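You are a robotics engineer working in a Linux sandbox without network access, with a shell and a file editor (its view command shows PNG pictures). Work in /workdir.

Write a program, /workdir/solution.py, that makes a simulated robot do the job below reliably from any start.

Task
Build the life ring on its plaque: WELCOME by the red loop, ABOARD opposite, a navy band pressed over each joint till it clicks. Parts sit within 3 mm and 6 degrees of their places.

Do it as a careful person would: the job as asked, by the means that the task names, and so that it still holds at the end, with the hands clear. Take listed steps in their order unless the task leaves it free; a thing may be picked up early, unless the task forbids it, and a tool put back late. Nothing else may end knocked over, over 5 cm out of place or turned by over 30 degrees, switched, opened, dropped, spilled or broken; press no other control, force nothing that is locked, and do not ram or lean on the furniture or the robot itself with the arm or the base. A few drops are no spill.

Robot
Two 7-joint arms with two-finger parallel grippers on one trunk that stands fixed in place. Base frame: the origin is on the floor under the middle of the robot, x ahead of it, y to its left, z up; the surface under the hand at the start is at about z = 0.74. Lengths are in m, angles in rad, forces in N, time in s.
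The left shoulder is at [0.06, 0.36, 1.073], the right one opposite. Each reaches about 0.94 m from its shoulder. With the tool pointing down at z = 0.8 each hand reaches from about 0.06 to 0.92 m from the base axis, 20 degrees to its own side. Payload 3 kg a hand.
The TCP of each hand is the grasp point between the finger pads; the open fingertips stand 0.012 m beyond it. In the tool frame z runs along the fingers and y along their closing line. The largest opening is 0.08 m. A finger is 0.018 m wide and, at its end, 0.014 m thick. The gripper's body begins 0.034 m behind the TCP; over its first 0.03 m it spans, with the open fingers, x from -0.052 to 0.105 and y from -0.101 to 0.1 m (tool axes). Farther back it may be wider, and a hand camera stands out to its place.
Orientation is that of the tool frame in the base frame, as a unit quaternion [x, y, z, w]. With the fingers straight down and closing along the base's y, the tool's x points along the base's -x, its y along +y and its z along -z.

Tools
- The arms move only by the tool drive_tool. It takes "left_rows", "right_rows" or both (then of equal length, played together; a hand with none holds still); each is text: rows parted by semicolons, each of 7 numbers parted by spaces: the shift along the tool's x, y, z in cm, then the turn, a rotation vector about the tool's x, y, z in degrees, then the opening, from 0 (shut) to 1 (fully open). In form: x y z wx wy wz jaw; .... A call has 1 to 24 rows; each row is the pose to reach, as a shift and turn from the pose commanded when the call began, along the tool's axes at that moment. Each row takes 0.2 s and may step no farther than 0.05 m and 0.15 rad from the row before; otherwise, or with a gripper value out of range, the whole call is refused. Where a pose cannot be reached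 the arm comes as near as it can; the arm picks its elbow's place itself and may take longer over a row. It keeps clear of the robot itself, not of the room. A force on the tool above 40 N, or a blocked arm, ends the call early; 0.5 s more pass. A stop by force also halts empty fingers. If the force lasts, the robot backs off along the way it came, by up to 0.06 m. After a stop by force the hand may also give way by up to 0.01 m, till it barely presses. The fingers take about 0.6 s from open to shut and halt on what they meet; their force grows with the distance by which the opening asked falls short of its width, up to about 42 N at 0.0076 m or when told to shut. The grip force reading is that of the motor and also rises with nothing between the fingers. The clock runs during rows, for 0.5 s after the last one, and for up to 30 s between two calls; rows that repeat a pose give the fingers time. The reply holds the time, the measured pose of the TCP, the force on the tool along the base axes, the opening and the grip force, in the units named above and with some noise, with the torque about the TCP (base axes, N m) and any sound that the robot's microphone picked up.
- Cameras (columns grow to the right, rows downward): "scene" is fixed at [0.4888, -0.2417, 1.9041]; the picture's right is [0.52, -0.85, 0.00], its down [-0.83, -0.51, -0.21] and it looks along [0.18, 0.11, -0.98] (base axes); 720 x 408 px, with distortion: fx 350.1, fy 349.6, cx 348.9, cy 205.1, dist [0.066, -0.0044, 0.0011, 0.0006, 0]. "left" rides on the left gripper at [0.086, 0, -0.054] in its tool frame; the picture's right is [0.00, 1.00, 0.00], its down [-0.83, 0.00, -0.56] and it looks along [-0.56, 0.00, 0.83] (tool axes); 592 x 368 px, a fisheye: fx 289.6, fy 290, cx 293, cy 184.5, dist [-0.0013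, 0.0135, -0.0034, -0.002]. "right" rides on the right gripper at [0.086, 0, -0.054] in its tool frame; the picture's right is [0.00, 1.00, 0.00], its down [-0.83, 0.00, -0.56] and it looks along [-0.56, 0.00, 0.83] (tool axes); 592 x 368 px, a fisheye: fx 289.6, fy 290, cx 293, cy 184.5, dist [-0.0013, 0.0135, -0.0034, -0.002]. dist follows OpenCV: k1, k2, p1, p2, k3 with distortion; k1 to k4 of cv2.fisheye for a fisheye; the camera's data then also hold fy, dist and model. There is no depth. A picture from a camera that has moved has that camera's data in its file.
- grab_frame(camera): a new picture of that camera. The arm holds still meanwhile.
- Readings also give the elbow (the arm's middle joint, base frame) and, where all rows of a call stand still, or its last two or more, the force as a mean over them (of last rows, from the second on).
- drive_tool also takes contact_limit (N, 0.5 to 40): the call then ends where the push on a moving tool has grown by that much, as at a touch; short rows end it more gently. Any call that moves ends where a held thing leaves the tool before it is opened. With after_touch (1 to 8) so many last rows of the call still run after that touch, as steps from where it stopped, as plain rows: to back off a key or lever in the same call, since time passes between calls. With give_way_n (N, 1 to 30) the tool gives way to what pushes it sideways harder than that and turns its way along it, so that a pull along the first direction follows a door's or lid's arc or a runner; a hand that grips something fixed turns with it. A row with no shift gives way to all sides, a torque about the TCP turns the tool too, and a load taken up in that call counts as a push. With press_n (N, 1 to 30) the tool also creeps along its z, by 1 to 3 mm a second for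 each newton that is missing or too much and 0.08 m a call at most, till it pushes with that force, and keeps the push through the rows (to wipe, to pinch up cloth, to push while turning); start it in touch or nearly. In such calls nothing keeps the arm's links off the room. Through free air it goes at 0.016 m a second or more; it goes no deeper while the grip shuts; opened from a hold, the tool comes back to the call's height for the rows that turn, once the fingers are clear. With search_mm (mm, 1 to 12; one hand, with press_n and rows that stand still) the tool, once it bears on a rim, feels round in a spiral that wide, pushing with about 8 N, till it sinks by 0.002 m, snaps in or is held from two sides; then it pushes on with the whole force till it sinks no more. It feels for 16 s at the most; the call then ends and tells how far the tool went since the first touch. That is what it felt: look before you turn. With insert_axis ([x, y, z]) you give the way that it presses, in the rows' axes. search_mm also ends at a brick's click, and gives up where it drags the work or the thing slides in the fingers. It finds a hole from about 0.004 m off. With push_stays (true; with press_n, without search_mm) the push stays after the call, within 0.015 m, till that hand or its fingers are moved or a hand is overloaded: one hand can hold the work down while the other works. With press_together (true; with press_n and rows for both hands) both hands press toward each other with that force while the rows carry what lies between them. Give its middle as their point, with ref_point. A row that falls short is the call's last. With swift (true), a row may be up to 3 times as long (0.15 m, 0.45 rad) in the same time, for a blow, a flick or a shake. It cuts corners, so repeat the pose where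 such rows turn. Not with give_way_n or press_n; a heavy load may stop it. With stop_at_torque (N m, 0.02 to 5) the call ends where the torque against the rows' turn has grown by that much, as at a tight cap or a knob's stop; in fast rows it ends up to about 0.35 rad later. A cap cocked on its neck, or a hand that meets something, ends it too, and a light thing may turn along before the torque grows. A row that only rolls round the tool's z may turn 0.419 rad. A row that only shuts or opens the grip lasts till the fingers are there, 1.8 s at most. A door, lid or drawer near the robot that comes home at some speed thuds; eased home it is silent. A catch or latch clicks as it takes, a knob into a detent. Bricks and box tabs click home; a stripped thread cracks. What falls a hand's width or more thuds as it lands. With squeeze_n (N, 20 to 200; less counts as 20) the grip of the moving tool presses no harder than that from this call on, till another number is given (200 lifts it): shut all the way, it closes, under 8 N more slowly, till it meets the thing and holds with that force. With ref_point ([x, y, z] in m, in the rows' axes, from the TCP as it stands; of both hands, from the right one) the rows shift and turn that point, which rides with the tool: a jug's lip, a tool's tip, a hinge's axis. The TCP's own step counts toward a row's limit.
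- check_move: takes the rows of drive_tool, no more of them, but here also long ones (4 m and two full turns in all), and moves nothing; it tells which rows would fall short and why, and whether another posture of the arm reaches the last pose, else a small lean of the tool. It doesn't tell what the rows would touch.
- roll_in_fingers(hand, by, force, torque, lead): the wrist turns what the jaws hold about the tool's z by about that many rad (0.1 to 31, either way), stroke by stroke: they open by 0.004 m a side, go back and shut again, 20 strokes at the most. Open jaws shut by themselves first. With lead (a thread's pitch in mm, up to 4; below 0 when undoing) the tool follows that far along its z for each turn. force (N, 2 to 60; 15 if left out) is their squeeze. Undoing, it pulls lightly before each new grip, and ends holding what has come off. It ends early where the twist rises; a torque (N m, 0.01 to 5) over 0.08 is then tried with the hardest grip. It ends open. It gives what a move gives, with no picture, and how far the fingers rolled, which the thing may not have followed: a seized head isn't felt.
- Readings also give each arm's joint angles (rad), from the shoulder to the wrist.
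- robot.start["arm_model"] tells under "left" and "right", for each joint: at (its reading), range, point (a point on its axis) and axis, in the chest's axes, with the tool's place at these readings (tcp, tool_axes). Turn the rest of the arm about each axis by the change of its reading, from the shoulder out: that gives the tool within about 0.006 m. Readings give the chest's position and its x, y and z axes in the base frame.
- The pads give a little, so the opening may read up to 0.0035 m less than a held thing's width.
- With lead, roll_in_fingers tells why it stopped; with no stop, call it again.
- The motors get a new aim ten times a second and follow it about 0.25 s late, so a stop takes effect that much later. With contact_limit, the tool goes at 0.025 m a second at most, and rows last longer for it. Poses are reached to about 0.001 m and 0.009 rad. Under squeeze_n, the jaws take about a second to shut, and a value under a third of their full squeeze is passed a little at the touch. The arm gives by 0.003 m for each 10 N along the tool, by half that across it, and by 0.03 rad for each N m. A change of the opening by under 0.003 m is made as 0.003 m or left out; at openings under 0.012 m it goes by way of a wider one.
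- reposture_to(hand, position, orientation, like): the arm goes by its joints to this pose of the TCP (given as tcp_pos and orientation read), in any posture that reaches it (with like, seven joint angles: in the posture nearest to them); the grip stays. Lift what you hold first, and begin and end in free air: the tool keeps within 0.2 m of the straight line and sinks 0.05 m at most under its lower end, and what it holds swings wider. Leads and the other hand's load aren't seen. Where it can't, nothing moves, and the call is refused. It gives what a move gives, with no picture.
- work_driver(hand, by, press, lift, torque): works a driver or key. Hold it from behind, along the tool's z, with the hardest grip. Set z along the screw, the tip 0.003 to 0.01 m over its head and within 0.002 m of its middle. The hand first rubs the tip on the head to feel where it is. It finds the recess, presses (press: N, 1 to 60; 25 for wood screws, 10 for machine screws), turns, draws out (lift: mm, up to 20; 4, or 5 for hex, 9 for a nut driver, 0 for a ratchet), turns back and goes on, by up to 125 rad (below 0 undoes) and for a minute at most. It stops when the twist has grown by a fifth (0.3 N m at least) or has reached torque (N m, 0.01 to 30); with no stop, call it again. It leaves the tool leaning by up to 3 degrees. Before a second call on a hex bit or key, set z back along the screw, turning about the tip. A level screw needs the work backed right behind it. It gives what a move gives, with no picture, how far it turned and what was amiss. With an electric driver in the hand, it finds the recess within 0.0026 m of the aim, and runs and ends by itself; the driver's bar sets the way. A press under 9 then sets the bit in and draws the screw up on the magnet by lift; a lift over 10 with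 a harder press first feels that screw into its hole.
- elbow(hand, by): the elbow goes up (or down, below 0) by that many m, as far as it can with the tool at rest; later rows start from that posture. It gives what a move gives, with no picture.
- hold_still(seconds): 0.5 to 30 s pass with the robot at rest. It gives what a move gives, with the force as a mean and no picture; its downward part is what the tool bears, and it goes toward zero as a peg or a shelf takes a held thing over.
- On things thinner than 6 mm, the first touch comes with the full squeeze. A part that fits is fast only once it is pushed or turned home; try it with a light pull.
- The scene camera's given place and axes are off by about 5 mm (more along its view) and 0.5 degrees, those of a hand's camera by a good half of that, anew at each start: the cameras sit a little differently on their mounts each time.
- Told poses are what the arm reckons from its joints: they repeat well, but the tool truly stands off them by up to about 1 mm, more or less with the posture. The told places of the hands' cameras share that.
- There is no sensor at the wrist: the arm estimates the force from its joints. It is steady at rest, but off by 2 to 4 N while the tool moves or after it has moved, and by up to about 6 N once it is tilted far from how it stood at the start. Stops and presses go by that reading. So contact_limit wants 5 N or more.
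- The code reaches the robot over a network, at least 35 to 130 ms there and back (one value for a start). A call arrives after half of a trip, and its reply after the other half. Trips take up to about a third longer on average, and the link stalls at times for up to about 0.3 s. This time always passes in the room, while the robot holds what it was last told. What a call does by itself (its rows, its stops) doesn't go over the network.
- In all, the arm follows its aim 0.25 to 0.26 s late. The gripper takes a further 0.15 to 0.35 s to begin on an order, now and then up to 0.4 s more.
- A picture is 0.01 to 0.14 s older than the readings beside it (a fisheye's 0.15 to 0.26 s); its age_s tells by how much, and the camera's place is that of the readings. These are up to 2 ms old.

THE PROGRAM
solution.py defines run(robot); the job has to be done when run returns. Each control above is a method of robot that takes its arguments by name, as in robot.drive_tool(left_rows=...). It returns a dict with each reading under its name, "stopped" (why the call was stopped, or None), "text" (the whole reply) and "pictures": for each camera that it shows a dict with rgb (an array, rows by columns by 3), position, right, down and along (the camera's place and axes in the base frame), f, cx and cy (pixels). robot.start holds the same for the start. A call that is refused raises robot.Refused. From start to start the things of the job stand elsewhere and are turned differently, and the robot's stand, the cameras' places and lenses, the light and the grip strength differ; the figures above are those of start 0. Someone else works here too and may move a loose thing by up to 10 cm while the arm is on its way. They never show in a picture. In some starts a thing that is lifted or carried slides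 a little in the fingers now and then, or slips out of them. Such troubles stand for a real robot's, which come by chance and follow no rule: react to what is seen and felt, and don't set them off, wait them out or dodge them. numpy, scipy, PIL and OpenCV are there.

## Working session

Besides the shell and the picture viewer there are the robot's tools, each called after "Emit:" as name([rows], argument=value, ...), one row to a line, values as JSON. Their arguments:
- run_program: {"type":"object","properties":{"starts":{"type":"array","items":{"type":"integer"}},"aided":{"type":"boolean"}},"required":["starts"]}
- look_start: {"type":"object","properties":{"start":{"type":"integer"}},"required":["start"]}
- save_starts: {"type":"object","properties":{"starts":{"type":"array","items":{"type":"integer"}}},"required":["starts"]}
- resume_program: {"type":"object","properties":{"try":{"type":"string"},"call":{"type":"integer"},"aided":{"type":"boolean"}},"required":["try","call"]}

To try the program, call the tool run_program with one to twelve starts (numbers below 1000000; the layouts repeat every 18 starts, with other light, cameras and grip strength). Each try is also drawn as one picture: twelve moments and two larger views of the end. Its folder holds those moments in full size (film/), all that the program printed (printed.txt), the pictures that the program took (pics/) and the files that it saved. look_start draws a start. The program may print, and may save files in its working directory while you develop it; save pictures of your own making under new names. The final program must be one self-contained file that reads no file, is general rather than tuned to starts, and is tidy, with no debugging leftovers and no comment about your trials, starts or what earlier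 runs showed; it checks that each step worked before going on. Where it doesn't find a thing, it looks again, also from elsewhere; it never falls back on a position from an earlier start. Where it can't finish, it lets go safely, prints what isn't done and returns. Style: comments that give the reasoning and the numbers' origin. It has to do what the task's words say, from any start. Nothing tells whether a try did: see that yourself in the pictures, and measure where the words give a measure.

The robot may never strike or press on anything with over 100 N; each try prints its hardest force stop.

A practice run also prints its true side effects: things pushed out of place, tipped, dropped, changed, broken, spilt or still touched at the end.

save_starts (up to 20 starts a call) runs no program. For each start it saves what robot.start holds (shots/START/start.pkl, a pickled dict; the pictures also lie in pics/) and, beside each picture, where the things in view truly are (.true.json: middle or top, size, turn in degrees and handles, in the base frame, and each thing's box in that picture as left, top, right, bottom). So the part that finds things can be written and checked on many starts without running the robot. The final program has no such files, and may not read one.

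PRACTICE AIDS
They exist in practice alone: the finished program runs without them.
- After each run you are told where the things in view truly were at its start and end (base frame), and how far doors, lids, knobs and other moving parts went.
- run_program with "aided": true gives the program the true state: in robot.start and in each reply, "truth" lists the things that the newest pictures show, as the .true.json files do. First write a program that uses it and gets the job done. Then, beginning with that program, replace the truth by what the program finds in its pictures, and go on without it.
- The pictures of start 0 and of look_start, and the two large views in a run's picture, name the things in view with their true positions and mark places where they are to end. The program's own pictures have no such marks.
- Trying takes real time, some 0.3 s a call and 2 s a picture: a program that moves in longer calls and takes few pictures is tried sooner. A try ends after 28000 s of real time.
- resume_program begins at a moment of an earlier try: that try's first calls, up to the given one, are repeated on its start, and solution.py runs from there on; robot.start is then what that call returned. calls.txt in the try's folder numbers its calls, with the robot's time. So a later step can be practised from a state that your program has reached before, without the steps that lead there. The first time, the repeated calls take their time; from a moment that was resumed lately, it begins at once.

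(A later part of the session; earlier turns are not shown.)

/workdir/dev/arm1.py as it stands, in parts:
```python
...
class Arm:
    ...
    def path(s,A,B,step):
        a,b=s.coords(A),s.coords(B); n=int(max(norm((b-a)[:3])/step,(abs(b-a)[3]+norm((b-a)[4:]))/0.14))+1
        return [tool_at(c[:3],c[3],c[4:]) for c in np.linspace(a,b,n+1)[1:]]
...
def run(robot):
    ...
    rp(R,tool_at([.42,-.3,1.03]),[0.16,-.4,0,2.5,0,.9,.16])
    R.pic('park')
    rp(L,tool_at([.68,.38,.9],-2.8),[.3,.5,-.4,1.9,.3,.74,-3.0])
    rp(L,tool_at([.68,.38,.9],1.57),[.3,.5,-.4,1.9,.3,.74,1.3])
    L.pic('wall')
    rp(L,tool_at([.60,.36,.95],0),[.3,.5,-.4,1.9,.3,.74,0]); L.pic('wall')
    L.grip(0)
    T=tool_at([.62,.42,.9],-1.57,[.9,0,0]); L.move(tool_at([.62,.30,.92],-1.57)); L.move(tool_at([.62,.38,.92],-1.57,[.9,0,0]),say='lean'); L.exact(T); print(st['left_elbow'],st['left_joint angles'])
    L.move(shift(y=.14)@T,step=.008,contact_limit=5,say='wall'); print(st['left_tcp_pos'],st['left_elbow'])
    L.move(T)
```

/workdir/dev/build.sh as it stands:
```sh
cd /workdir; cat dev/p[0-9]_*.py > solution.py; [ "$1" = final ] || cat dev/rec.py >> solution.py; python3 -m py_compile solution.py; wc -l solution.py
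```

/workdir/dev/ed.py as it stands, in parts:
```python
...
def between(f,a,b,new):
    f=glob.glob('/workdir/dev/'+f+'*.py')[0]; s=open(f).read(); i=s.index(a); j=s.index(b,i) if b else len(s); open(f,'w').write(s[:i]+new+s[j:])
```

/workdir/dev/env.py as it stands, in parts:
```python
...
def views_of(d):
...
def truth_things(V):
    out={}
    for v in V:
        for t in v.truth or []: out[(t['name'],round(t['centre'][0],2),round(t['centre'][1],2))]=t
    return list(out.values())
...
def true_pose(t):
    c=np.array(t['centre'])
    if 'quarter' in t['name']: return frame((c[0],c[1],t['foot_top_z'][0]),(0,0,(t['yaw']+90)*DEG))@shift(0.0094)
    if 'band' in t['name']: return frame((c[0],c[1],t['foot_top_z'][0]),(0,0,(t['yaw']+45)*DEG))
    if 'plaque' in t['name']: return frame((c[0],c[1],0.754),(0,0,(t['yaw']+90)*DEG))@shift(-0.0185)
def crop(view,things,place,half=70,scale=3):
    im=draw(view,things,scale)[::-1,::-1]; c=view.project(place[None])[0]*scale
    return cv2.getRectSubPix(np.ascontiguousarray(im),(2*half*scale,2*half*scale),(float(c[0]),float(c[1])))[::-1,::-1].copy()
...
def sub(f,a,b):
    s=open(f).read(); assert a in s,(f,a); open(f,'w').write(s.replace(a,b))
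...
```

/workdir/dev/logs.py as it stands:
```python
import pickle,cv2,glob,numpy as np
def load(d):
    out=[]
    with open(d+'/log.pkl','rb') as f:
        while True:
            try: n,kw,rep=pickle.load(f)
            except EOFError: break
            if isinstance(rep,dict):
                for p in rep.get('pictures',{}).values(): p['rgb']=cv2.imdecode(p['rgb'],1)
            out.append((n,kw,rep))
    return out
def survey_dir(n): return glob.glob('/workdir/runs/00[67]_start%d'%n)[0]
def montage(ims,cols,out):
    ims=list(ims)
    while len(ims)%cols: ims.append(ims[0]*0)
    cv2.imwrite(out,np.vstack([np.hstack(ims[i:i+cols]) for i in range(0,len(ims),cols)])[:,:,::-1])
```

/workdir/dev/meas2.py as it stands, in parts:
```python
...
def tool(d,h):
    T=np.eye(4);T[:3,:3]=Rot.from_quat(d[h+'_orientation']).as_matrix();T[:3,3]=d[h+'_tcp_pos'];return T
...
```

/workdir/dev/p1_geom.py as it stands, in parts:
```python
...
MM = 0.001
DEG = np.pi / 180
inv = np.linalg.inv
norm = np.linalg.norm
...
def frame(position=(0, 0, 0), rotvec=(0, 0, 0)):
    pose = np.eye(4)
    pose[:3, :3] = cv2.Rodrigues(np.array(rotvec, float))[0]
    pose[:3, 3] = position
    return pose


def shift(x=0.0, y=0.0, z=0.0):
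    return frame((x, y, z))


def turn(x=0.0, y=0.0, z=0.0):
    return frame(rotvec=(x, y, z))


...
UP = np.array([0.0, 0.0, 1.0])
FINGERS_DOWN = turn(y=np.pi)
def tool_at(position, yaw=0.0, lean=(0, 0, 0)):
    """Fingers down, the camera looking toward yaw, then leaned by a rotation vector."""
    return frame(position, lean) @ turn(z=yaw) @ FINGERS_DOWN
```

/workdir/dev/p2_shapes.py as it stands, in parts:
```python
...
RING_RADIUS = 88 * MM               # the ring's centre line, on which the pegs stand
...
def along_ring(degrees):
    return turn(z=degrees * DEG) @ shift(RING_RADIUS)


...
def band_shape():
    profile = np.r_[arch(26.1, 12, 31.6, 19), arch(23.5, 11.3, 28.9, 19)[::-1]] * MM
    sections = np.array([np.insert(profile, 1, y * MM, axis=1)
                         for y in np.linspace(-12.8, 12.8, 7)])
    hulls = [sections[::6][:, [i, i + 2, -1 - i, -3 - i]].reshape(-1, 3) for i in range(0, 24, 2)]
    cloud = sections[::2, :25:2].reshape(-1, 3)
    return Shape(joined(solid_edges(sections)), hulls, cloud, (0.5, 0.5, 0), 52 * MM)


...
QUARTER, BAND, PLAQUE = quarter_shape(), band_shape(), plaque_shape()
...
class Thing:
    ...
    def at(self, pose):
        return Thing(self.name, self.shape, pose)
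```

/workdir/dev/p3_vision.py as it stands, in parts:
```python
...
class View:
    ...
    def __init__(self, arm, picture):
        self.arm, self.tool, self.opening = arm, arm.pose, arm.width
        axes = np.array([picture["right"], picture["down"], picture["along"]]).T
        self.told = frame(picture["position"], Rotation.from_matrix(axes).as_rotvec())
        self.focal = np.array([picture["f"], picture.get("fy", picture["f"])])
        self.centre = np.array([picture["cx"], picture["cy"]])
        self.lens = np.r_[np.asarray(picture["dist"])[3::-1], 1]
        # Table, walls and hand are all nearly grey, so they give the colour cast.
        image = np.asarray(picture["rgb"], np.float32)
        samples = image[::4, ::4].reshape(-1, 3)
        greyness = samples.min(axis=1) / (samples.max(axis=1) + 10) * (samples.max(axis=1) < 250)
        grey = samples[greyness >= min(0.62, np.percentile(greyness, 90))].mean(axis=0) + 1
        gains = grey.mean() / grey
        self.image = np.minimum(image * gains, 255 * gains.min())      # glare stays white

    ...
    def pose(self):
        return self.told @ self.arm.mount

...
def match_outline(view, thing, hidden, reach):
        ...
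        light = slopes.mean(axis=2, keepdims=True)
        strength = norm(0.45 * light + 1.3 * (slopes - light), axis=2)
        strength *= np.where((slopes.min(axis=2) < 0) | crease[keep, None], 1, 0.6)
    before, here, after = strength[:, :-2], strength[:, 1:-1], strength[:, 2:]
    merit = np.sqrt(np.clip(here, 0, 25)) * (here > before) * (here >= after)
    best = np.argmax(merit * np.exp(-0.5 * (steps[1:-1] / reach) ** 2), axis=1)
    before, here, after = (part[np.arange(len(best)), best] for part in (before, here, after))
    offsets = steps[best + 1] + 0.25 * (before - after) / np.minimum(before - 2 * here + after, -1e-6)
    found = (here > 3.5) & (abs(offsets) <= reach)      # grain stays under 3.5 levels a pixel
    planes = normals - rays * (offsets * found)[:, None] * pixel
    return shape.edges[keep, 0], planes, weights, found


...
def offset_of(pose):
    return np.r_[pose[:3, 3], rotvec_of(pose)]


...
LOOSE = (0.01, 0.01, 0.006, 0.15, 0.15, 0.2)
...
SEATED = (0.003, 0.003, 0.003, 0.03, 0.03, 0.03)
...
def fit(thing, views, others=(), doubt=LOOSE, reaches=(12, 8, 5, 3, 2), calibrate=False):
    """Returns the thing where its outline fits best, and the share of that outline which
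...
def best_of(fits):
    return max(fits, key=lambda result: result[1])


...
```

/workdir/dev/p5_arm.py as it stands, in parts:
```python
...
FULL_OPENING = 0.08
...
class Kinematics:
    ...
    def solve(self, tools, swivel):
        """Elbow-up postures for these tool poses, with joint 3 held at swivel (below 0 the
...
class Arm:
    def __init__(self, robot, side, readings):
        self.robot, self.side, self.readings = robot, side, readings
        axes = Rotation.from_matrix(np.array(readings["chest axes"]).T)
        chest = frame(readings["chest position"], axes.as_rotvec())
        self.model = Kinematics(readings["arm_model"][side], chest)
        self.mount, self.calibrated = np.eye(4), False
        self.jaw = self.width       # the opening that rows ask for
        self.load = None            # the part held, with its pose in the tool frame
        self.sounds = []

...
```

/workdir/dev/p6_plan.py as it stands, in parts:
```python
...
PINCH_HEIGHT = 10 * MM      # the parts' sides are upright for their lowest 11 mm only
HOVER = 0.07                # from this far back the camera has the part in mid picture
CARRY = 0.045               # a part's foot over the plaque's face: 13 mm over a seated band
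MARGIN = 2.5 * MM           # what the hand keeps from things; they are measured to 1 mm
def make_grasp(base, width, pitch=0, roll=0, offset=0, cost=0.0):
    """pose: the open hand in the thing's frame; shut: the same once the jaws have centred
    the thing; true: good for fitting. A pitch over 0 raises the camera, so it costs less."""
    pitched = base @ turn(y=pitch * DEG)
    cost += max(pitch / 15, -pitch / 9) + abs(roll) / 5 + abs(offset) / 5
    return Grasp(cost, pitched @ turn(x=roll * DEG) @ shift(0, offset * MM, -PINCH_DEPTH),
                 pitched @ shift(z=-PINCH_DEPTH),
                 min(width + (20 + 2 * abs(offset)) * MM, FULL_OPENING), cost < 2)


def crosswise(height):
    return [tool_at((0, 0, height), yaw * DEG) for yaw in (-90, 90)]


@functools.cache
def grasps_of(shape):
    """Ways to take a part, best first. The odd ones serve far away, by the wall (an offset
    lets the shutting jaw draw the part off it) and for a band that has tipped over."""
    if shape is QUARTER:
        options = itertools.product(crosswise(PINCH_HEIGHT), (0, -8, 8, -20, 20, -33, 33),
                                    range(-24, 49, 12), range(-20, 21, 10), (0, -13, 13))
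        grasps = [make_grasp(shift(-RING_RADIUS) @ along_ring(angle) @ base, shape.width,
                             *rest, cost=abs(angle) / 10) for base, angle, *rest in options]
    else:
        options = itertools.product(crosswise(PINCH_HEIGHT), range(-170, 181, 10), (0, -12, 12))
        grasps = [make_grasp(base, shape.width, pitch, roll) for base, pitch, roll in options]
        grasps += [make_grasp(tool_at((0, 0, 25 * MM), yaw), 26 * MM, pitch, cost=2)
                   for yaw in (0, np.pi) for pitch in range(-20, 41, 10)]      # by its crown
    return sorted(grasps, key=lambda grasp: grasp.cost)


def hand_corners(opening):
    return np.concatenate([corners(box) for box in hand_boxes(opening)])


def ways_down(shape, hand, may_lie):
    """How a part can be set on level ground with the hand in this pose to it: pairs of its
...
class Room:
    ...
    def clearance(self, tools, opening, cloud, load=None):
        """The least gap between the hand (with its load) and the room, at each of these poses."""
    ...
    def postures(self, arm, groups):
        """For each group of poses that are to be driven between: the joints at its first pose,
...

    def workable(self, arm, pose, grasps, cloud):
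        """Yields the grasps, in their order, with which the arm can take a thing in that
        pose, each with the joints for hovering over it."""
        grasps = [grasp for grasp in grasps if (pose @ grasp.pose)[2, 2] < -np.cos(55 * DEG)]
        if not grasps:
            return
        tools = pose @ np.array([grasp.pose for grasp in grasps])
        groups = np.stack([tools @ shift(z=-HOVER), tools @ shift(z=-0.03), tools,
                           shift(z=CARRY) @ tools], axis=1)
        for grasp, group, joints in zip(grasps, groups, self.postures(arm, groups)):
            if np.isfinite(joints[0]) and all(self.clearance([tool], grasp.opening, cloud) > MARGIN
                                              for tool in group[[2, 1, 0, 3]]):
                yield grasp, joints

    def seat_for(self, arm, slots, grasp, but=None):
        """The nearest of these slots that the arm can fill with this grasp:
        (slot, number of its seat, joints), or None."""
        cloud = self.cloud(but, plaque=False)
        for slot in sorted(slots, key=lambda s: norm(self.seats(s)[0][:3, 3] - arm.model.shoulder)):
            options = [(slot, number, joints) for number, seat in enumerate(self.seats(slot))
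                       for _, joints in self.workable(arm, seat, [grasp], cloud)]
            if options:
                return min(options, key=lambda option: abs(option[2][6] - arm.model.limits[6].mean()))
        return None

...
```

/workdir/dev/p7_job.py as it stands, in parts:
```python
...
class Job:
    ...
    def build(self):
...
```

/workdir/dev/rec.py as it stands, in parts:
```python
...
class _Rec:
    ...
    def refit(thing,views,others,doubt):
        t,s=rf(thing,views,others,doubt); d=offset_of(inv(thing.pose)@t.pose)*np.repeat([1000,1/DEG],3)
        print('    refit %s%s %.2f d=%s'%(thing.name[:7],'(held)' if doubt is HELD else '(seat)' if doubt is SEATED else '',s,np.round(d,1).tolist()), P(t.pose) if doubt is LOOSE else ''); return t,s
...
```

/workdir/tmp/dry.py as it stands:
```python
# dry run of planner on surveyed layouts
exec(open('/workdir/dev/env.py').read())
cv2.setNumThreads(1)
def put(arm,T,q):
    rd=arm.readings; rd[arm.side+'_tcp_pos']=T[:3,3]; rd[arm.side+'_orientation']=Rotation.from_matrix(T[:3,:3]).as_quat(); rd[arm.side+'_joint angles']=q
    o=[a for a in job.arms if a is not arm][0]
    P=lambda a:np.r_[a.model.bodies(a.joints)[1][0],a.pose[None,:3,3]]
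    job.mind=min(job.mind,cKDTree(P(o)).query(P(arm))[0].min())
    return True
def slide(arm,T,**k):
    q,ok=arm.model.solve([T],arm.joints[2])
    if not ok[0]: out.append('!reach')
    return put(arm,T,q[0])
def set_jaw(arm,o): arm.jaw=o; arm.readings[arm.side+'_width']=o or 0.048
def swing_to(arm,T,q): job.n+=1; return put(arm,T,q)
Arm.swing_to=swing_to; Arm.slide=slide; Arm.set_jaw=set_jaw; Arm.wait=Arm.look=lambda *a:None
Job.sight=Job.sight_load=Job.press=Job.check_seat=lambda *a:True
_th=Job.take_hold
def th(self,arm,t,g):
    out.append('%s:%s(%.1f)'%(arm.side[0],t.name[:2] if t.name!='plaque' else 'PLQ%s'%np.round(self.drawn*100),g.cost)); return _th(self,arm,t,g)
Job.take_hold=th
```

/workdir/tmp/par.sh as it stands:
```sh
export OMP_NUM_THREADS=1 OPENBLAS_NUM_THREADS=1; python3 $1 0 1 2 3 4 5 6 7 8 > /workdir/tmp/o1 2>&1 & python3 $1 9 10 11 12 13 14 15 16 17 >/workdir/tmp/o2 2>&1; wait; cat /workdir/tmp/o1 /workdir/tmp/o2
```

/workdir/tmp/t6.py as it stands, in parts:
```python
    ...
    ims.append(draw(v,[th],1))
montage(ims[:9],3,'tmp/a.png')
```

View /workdir/runs/008_start8/film.png

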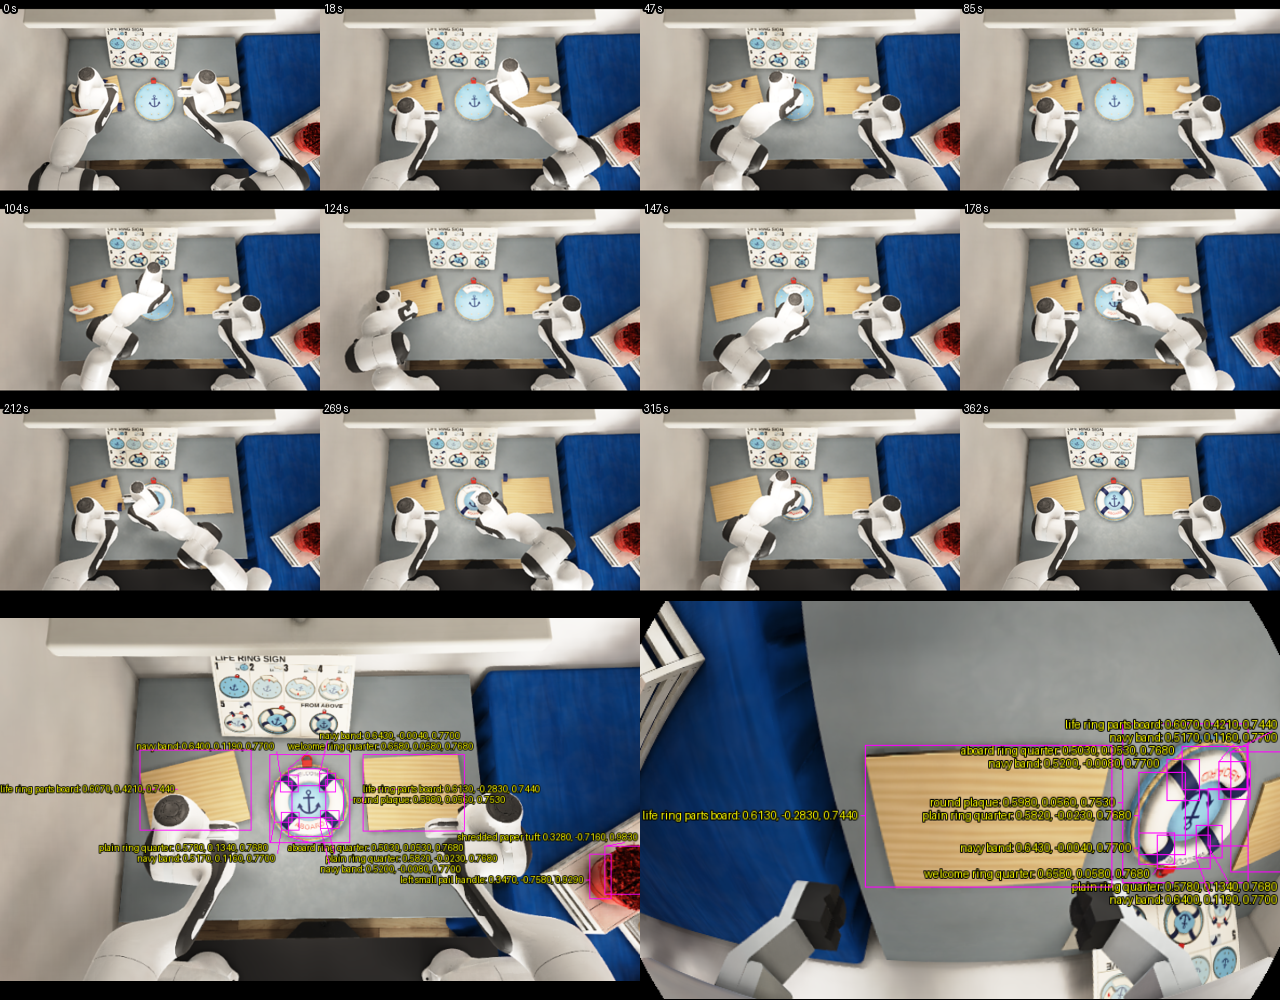

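```bash
cd /workdir
cat > tmp/t9.py <<'EOF'
exec(open('/workdir/dev/env.py').read())
arms,V=views_of('runs/008_start8')
for s,m in (('left',[1.9, -1.0, 0.7, 5.3, -1.9, -6.4]),('right',[0.3, 2.2, 3.5, 4.9, -2.8, -0.9])):
    m=np.array(m)*MM; arms[s].mount=frame(m[:3],m[3:]); arms[s].calibrated=True
print(np.std([offset_of(inv(v.tool)@v.told)[:3]*1000 for v in V if v.arm.side=='right'],axis=0))
D={v.n:v for v in V}; print(list(D))
ims=[]
b=Thing('band',BAND,frame((0.517,-0.172,0.749),(0,0,87*DEG)))
for n in [k for k in D if 163<k<171]:
    for r in ((3,2),(6,4,3,2),(14,10,7,4,3,2)):
        t,s=fit(b,[D[n]],(),LOOSE,r); print(n,r,s,np.round(offset_of(inv(b.pose)@t.pose)*np.repeat([1000,57.3],3),1))
    ims.append(crop(D[n],[t],t.place,90,2))
b=Thing('band',BAND,frame((0.520,-0.008,0.754),(0,0,47*DEG)))
for n in [k for k in D if 177<k<187]:
    if n<181: b2=b.at(shift(z=.017)@b.pose)
    else: b2=b
    t,s=refit(b2,[D[n]],(),SEATED); print(n,s,np.round(offset_of(inv(b2.pose)@t.pose)*np.repeat([1000,57.3],3),1)); ims.append(crop(D[n],[t],t.place+UP*.015,90,2))
montage(ims,4,'tmp/a.png')
L=load('runs/008_start8')
for i in (67,68,69,70,71,157,158,159,160,161): print(i,L[i][2]['left_tcp_pos'],L[i][2]['left_contact_force'],L[i][2]['left_width'],{k:v for k,v in L[i][2].items() if k not in L[0][2] and k!='text'})
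EOF
python3 tmp/t9.py
```

```text
[0.51184749 0.48746333 0.16388792]
[4, 7, 10, 13, 16, 19, 22, 25, 28, 31, 34, 37, 41, 44, 47, 50, 54, 56, 60, 63, 66, 73, 76, 78, 82, 85, 88, 95, 99, 101, 105, 108, 111, 118, 121, 123, 127, 130, 133, 140, 144, 146, 150, 153, 156, 163, 167, 169, 173, 176, 179, 186, 190, 192, 196, 199, 202, 209, 213, 215, 219, 223, 226, 233]
167 (3, 2) 0.8761186961029453 [-1.4  1.1 -0.5  4.4  0.2 -0.2]
167 (6, 4, 3, 2) 0.9307434850685259 [-1.3  1.2 -0.4  4.7 -0.   0.8]
167 (14, 10, 7, 4, 3, 2) 0.9134281398224912 [-1.4  1.1 -0.4  4.7  0.3  0.6]
169 (3, 2) 0.9107142857142857 [-1.2  0.5  0.   0.   0.3  0.3]
169 (6, 4, 3, 2) 0.9298245614035088 [-1.3  1.  -0.2  4.6  0.3  0.4]
169 (14, 10, 7, 4, 3, 2) 0.9298245614035088 [-1.3  1.  -0.2  4.5  0.3  0.4]
179 0.7272727272727273 [-2.1 -1.7  0.1 -0.   0.4 -0.1]
186 0.7601845210352219 [ 0.2 -1.5 -0.8 -0.2  0.  -0.6]
67 [0.6669, 0.0577, 0.7868] [0.1, -1.5, 0.0] 0.0445 {'left_mean force': [0.3, -1.62, -0.05], 'right_mean force': [-2.13, -0.33, -0.73], "left joints allow a turn about the tool's z of": [2.967, -3.665]}
68 [0.6655, 0.0578, 0.7738] [0.9, -0.7, 1.9] 0.0445 {'left_mean force': [1.32, -0.99, 2.14], 'right_mean force': [-2.02, -0.36, -0.71], "left joints allow a turn about the tool's z of": [2.967, -3.665], 'stopped in row 3 (left hand)': "the force on the tool changed by as much as was asked; the commanded pose now lies on the row's line, as far along as the tool got"}
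69 [0.6657, 0.0577, 0.7731] [-12.9, 6.0, 28.5] 0.0444 {'left_mean force': [-11.67, 5.49, 25.85], 'right_mean force': [-2.12, -0.34, -0.58], "left joints allow a turn about the tool's z of": [2.967, -3.665]}
70 [0.6655, 0.0578, 0.7736] [-2.1, 0.1, 4.9] 0.0445 {'left_mean force': [-2.15, 0.26, 5.0], 'right_mean force': [-2.12, -0.58, -0.76], "left joints allow a turn about the tool's z of": [2.967, -3.665]}
71 [0.6655, 0.0577, 0.7738] [0.4, -2.0, 0.6] 0.0605 {'left_mean force': [0.29, -1.71, 0.71], 'right_mean force': [-2.13, -0.59, -0.76], "left joints allow a turn about the tool's z of": [2.967, -3.665]}
157 [0.5151, 0.1146, 0.7882] [-1.4, -1.5, -0.8] 0.0519 {'left_mean force': [-1.53, -1.14, -0.45], 'right_mean force': [-1.03, -0.11, -0.74], "left joints allow a turn about the tool's z of": [2.618, -4.712]}
158 [0.5156, 0.115, 0.7748] [-0.4, -0.6, 1.9] 0.0519 {'left_mean force': [-0.16, -0.2, 3.99], 'right_mean force': [-1.06, -0.08, -0.68], "left joints allow a turn about the tool's z of": [2.618, -4.712], 'stopped in row 3 (left hand)': "the force on the tool changed by as much as was asked; the commanded pose now lies on the row's line, as far along as the tool got"}
159 [0.5163, 0.1143, 0.7733] [-8.4, 2.9, 30.4] 0.0519 {'left_mean force': [-7.48, 2.73, 26.54], 'right_mean force': [-1.17, -0.01, -1.03], "left joints allow a turn about the tool's z of": [2.618, -4.712], 'heard': 'snap'}
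160 [0.5149, 0.1151, 0.7736] [-0.1, -3.3, -1.5] 0.0519 {'left_mean force': [0.11, -2.87, -0.89], 'right_mean force': [-1.06, 0.02, -1.5], "left joints allow a turn about the tool's z of": [2.618, -4.712]}
161 [0.5149, 0.1151, 0.7736] [-0.4, -0.8, 0.1] 0.0679 {'left_mean force': [-0.4, -1.16, -0.11], 'right_mean force': [-1.04, 0.01, -1.46], "left joints allow a turn about the tool's z of": [2.618, -4.712]}
```

View /workdir/tmp/a.png

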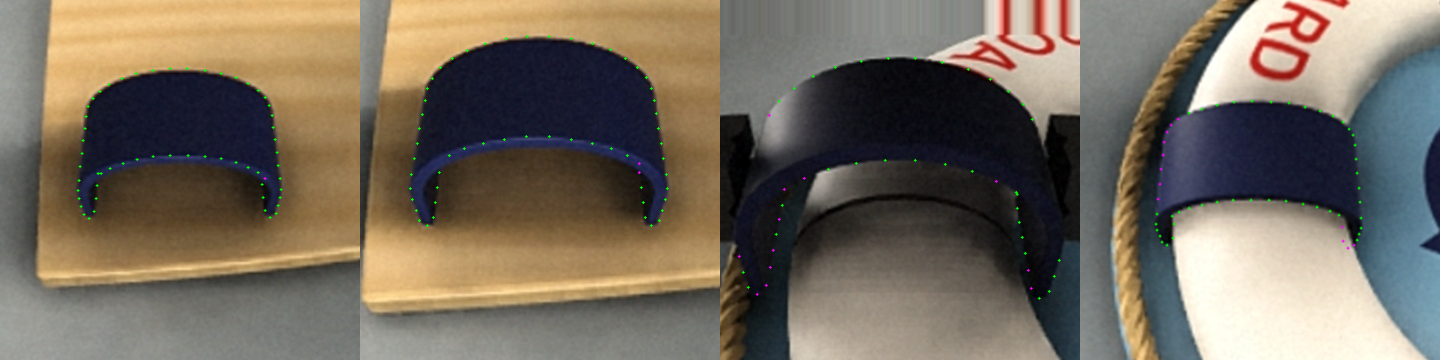

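```bash
cd /workdir && cat > tmp/t9.py <<'EOF'
exec(open('/workdir/dev/env.py').read())
arms,V=views_of('runs/008_start8')
for side in arms:
    W=[v for v in V if v.arm.side==side]
    A=np.concatenate([np.c_[v.told[:3,:3],np.eye(3)] for v in W]); b=np.concatenate([v.told[:3,3]-v.tool[:3,3] for v in W])
    x=np.linalg.lstsq(A,b,rcond=None)[0]; print(side,np.round(x*1000,2),'res',np.std(A@x-b)*1000, 'rot std',np.std([offset_of(inv(v.tool)@v.told)[3:] for v in W],0))
D={v.n:v for v in V}
for ns,sh in (((60,63,66),QUARTER),((105,108,111),QUARTER),((219,223,226),BAND)):
  for n in ns:
    v=D[n]; v.arm.calibrated=True
    th,sc=best_of(fit(Thing('q',sh,v.tool@shift(z=0.019)@FINGERS_DOWN@turn(z=k*np.pi/2)),[v],(),LOOSE,(20,12,8,5,3,2)) for k in (-1,1))
    print(n,'%.2f'%sc,'in cam',np.round((inv(v.told)@th.pose)[:3,3]*1000,1),'in tool',np.round((inv(v.tool)@th.pose)[:3,3]*1000,1),'cam in tool',np.round((inv(v.tool)@v.told)[:3,3]*1000,1))
L=load('runs/008_start8'); print({k:v for k,v in L[60][2]['pictures']['left'].items() if k!='rgb'}, L[60][2]['text'])
EOF
python3 tmp/t9.py
```

```text
left [  0.   -40.82 -93.29  -0.6   -0.7    1.03] res 0.13037083480428066 rot std [0.00130019 0.0009524  0.00082675]
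right [ 1.000e-02 -4.078e+01 -9.330e+01  2.200e-01 -7.000e-01 -5.100e-01] res 0.15001507883651932 rot std [0.00114188 0.00102769 0.00087525]
60 0.99 in cam [ -0.7  32.7 108.9] in tool [-1.6 -0.1 16.5] cam in tool [ 86.5   0.5 -55.3]
63 1.00 in cam [ -0.6  32.6 108.9] in tool [-2.4 -1.3 16.4] cam in tool [ 85.9  -0.9 -55.2]
66 1.00 in cam [ -0.7  32.6 108.9] in tool [-2.6 -1.2 16.7] cam in tool [ 85.6  -0.7 -55. ]
105 1.00 in cam [  0.9  28.7 104.4] in tool [ 2.8  0.5 16.3] cam in tool [ 85.4  -0.3 -53.7]
108 1.00 in cam [  0.9  28.7 104.4] in tool [ 3.7  1.7 16.5] cam in tool [ 86.    0.7 -53.8]
111 1.00 in cam [  0.9  28.6 104.4] in tool [ 4.2  1.6 16.5] cam in tool [ 86.5   0.6 -53.7]
219 1.00 in cam [  0.3  28.5 104.6] in tool [ 3.   0.7 16.6] cam in tool [ 85.4   0.3 -53.7]
223 0.96 in cam [  0.3  28.5 104.5] in tool [ 4.5 -0.4 16.6] cam in tool [ 86.7  -0.8 -53.8]
226 0.91 in cam [  0.3  28.4 104.4] in tool [ 4.5 -0.2 16.8] cam in tool [ 86.7  -0.5 -53.6]
{'position': array([0.6779, 0.4413, 0.8731]), 'right': array([-0.9857, -0.1685,  0.0015]), 'down': array([-0.1394,  0.8209,  0.5538]), 'along': array([-0.0945,  0.5456, -0.8327]), 'f': 289.6, 'cx': 293.0, 'cy': 184.5, 'fy': 290.0, 'dist': array([-0.0013,  0.0135, -0.0034, -0.002 ]), 'model': 'fisheye', 'age_s': 0.166} taken
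```

```bash
cd /workdir && python3 - <<'EOF'
import sys; sys.path.insert(0,'dev'); from ed import *
sub('p3','''        axes = np.array([picture["right"], picture["down"], picture["along"]]).T
        self.told = frame(picture["position"], Rotation.from_matrix(axes).as_rotvec())
''','''        if arm.camera is None:
            axes = Rotation.from_matrix(np.c_[picture["right"], picture["down"], picture["along"]])
            arm.camera = inv(self.tool) @ frame(picture["position"], axes.as_rotvec())
''')
sub('p3',"return self.told @ self.arm.mount","return self.tool @ self.arm.camera @ self.arm.mount")
sub('p5',"        self.mount, self.calibrated = np.eye(4), False\n","        self.camera = None          # its told place in the tool frame\n        self.mount = np.eye(4)      # and how it truly stands off that\n        self.calibrated = False\n")
sub('p2',"(0.5, 0.5, 0), 52 * MM","(0.65, 0.65, -0.4), 52 * MM")
sub('p3',"    found = (here > 3.5) & (abs(offsets) <= reach)      # grain stays under 3.5 levels a pixel\n",
"    grain = np.clip(profiles.mean(axis=(1, 2)) / 25, 1.2, 3.5)      # levels a pixel; less in the dark\n    found = (here > grain) & (abs(offsets) <= reach)\n")
between('p6','@functools.cache\ndef grasps_of','def hand_corners','''@functools.cache
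def grasps_of(shape):
    """Ways to take a part, best first. The odd ones serve far away, by the wall (an offset
    lets the shutting jaw draw the part off it) and for a band that has tipped over."""
    grasps = []
    for higher, flip in itertools.product((0, 3), (0, 1)):
        base, cost = crosswise(PINCH_HEIGHT + higher * MM)[flip], 0.4 * higher
        if shape is QUARTER:
            options = itertools.product((0, -8, 8, -18, 18, -28, 28, -37, 37), range(-24, 49, 12),
                                        range(-20, 21, 10), (0, -13, 13))
            grasps += [make_grasp(shift(-RING_RADIUS) @ along_ring(angle) @ base, shape.width,
                                  *rest, cost + abs(angle) / 10) for angle, *rest in options]
        else:
            options = itertools.product((0, -8, 8), range(-170, 181, 10), (0, -12, 12))
            grasps += [make_grasp(shift(y=aside * MM) @ base, shape.width, pitch, roll, 0,
                                  cost + abs(aside) / 4) for aside, pitch, roll in options]
            crown = tool_at((0, 0, (24 + higher) * MM), flip * np.pi)
            grasps += [make_grasp(crown, 26 * MM, pitch, cost=cost + 2) for pitch in range(-20, 41, 10)]
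    return sorted(grasps, key=lambda grasp: grasp.cost)


''')
between('p6','    def workable','    def seat_for','''    def workable(self, arm, pose, grasps, cloud):
        """Yields the grasps, in their order, with which the arm can take a thing in that
        pose, each with the joints for hovering over it."""
        grasps = [grasp for grasp in grasps if pose[2] @ grasp.pose[:, 2] < -np.cos(55 * DEG)]
        for batch in (grasps[i:i + 100] for i in range(0, len(grasps), 100)):
            tools = pose @ np.array([grasp.pose for grasp in batch])
            groups = np.stack([tools @ shift(z=-HOVER), tools @ shift(z=-0.02), tools,
                               shift(z=CARRY) @ tools], axis=1)
            for grasp, group, joints in zip(batch, groups, self.postures(arm, groups)):
                if np.isfinite(joints[0]) and all(self.clearance([tool], grasp.opening, cloud) > MARGIN
                                                  for tool in group[[2, 1, 0, 3]]):
                    yield grasp, joints

''')
sub('p6',"min(width + (20 + 2 * abs(offset)) * MM, FULL_OPENING)","min(width + (16 + abs(roll) / 2 + 2 * abs(offset)) * MM, FULL_OPENING)")
EOF
cat >> tmp/dry.py <<'EOF'
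_sv=Job.survey
def sv(self):
    _sv(self); T=truth_things(V)
    for t in self.room.loose:
        u=min([u for u in T if ('band' in u['name'])==(t.shape is BAND) and 'board' not in u['name'].split()],key=lambda u:norm(u['centre']-t.place))
        if u['tilt']==0: t.pose=true_pose(u)
        else: c=t.cloud; t.pose=shift(*(np.array(u['centre'])-(c.min(0)+c.max(0))/2)*(t.shape is BAND,t.shape is BAND,0))@shift(z=0.74-c[:,2].min())@t.pose
Job.survey=sv
def slide(arm,T,**k):
    q,ok=arm.model.solve([T],arm.joints[2])
    if not ok[0]: out.append('!reach%s'%np.round(q[0],2))
    elif abs(q[0]-arm.joints).max()>1: out.append('!jump')
    return put(arm,T,q[0])
Arm.slide=slide
EOF
(echo "exec(open('/workdir/tmp/dry.py').read())"; sed -n -e '/^for s in map/,$p' tmp/t7.py) > tmp/t7b.py; sh tmp/par.sh tmp/t7b.py | sed -e 's/(0.0)//g'
```

```text
0 [ 0.37 -0.6 ] r:PLQ[0. 0.] !reach[ 0.55  0.67 -0.1   1.96  0.13  0.52  1.94] !reach[ 0.55  0.52 -0.1   1.99  0.08  0.64  1.97] l:WE l:AB r:pl r:pl(0.8) l:ba r:ba l:ba(0.7) r:ba(4.0) r:ba r:PLQ[-12.   2.] swings 28 armgap 0.26 15s
1 [ 0.37 -0.6 ] r:PLQ[0. 0.] l:WE(2.4) l:WE l:AB(1.8) r:pl r:pl(3.4) r:pl l:ba r:ba l:ba r:ba(6.0) r:ba r:PLQ[-14.   2.] swings 31 armgap 0.26 15s
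2 [ 0.31 -0.5 ] l:WE l:AB r:pl r:pl l:ba(1.2) r:ba r:ba l:ba(2.0) l:ba swings 23 armgap 0.18 14s
3 [ 0.37 -0.6 ] r:PLQ[0. 0.] l:WE(2.4) l:WE l:AB r:pl r:pl l:ba r:ba r:ba l:ba(0.7) r:PLQ[-6.  2.] swings 27 armgap 0.26 14s
4 [ 0.37 -0.6 ] r:PLQ[0. 0.] l:WE(0.8) l:AB r:pl r:pl(3.2) r:pl l:ba r:ba r:ba l:ba(3.1) l:ba r:PLQ[-12.   2.] swings 30 armgap 0.26 17s
5 [ 0.31 -0.5 ] l:PLQ[0. 0.] l:WE l:AB r:pl r:pl l:ba l:ba r:ba(2.0) r:ba r:ba(3.1) r:ba l:PLQ[-4. -2.] swings 29 armgap 0.21 14s
6 [ 0.32 -0.55] l:PLQ[0. 0.] l:WE(1.8) l:AB r:pl r:pl(0.8) l:ba r:ba r:ba l:ba l:PLQ[-8. -2.] swings 25 armgap 0.24 13s
7 [ 0.32 -0.55] l:PLQ[0. 0.] l:WE l:AB !reach[ 0.98  0.48 -0.35  2.09  0.28  0.62  1.88] r:pl r:pl l:ba r:ba l:ba r:ba l:PLQ[-6.  0.] swings 25 armgap 0.24 14s
8 [ 0.31 -0.5 ] l:WE l:AB r:pl r:pl l:ba r:ba l:ba r:ba swings 22 armgap 0.19 12s
9 [ 0.37 -0.54] l:PLQ[0. 0.] l:WE(0.8) l:AB r:pl r:pl r:ba l:ba r:ba(4.0) r:ba l:ba(2.0) l:ba l:PLQ[-14.   0.] swings 27 armgap 0.24 18s
10 [ 0.31 -0.6 ] r:PLQ[0. 0.] l:WE l:AB r:pl r:pl l:ba r:ba l:ba(2.0) l:ba r:ba(2.4) r:ba r:PLQ[-8.  0.] swings 30 armgap 0.27 15s
11 [ 0.32 -0.5 ] l:PLQ[0. 0.] l:WE l:AB r:pl r:pl r:ba(1.2) l:ba r:ba l:ba l:PLQ[-2. -2.] swings 23 armgap 0.22 14s
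12 [ 0.32 -0.5 ] l:PLQ[0. 0.] l:WE l:AB r:pl r:pl l:ba r:ba l:ba r:ba l:PLQ[-8.  0.] swings 25 armgap 0.21 15s
13 [ 0.37 -0.5 ] l:PLQ[0. 0.] l:WE(10.7) l:WE l:AB r:pl r:pl(1.6) r:pl l:ba r:ba r:ba l:ba l:PLQ[-12.  -4.] swings 29 armgap 0.23 24s
14 [ 0.31 -0.6 ] r:PLQ[0. 0.] l:WE l:AB(3.6) l:AB(0.8) r:pl r:pl l:ba r:ba l:ba r:ba r:PLQ[-4.  2.] swings 28 armgap 0.27 15s
15 [ 0.36 -0.5 ] l:PLQ[0. 0.] l:WE(0.8) l:AB !reach[ 0.98  0.46 -0.35  2.13  0.27  0.6   1.89] r:pl r:pl(1.6) l:ba r:ba l:ba r:ba(0.7) l:PLQ[-10.  -4.] swings 26 armgap 0.26 16s
16 [ 0.32 -0.6 ] r:PLQ[0. 0.] !reach[ 0.81  0.58 -0.35  1.93  0.3   0.69  1.93] l:WE l:AB r:pl r:pl r:ba l:ba r:ba l:ba(2.0) l:ba r:PLQ[-6.  4.] swings 28 armgap 0.25 15s
17 [ 0.36 -0.6 ] r:PLQ[0. 0.] l:WE(1.6) l:AB r:pl r:pl(1.3) r:ba l:ba(6.0) !jump !reach[ 0.83  0.58 -0.6   2.25 -0.68 -0.1   1.25] l:ba l:ba(3.1) l:ba r:ba(3.3) r:ba r:PLQ[-10.   6.] swings 31 armgap 0.26 15s
```

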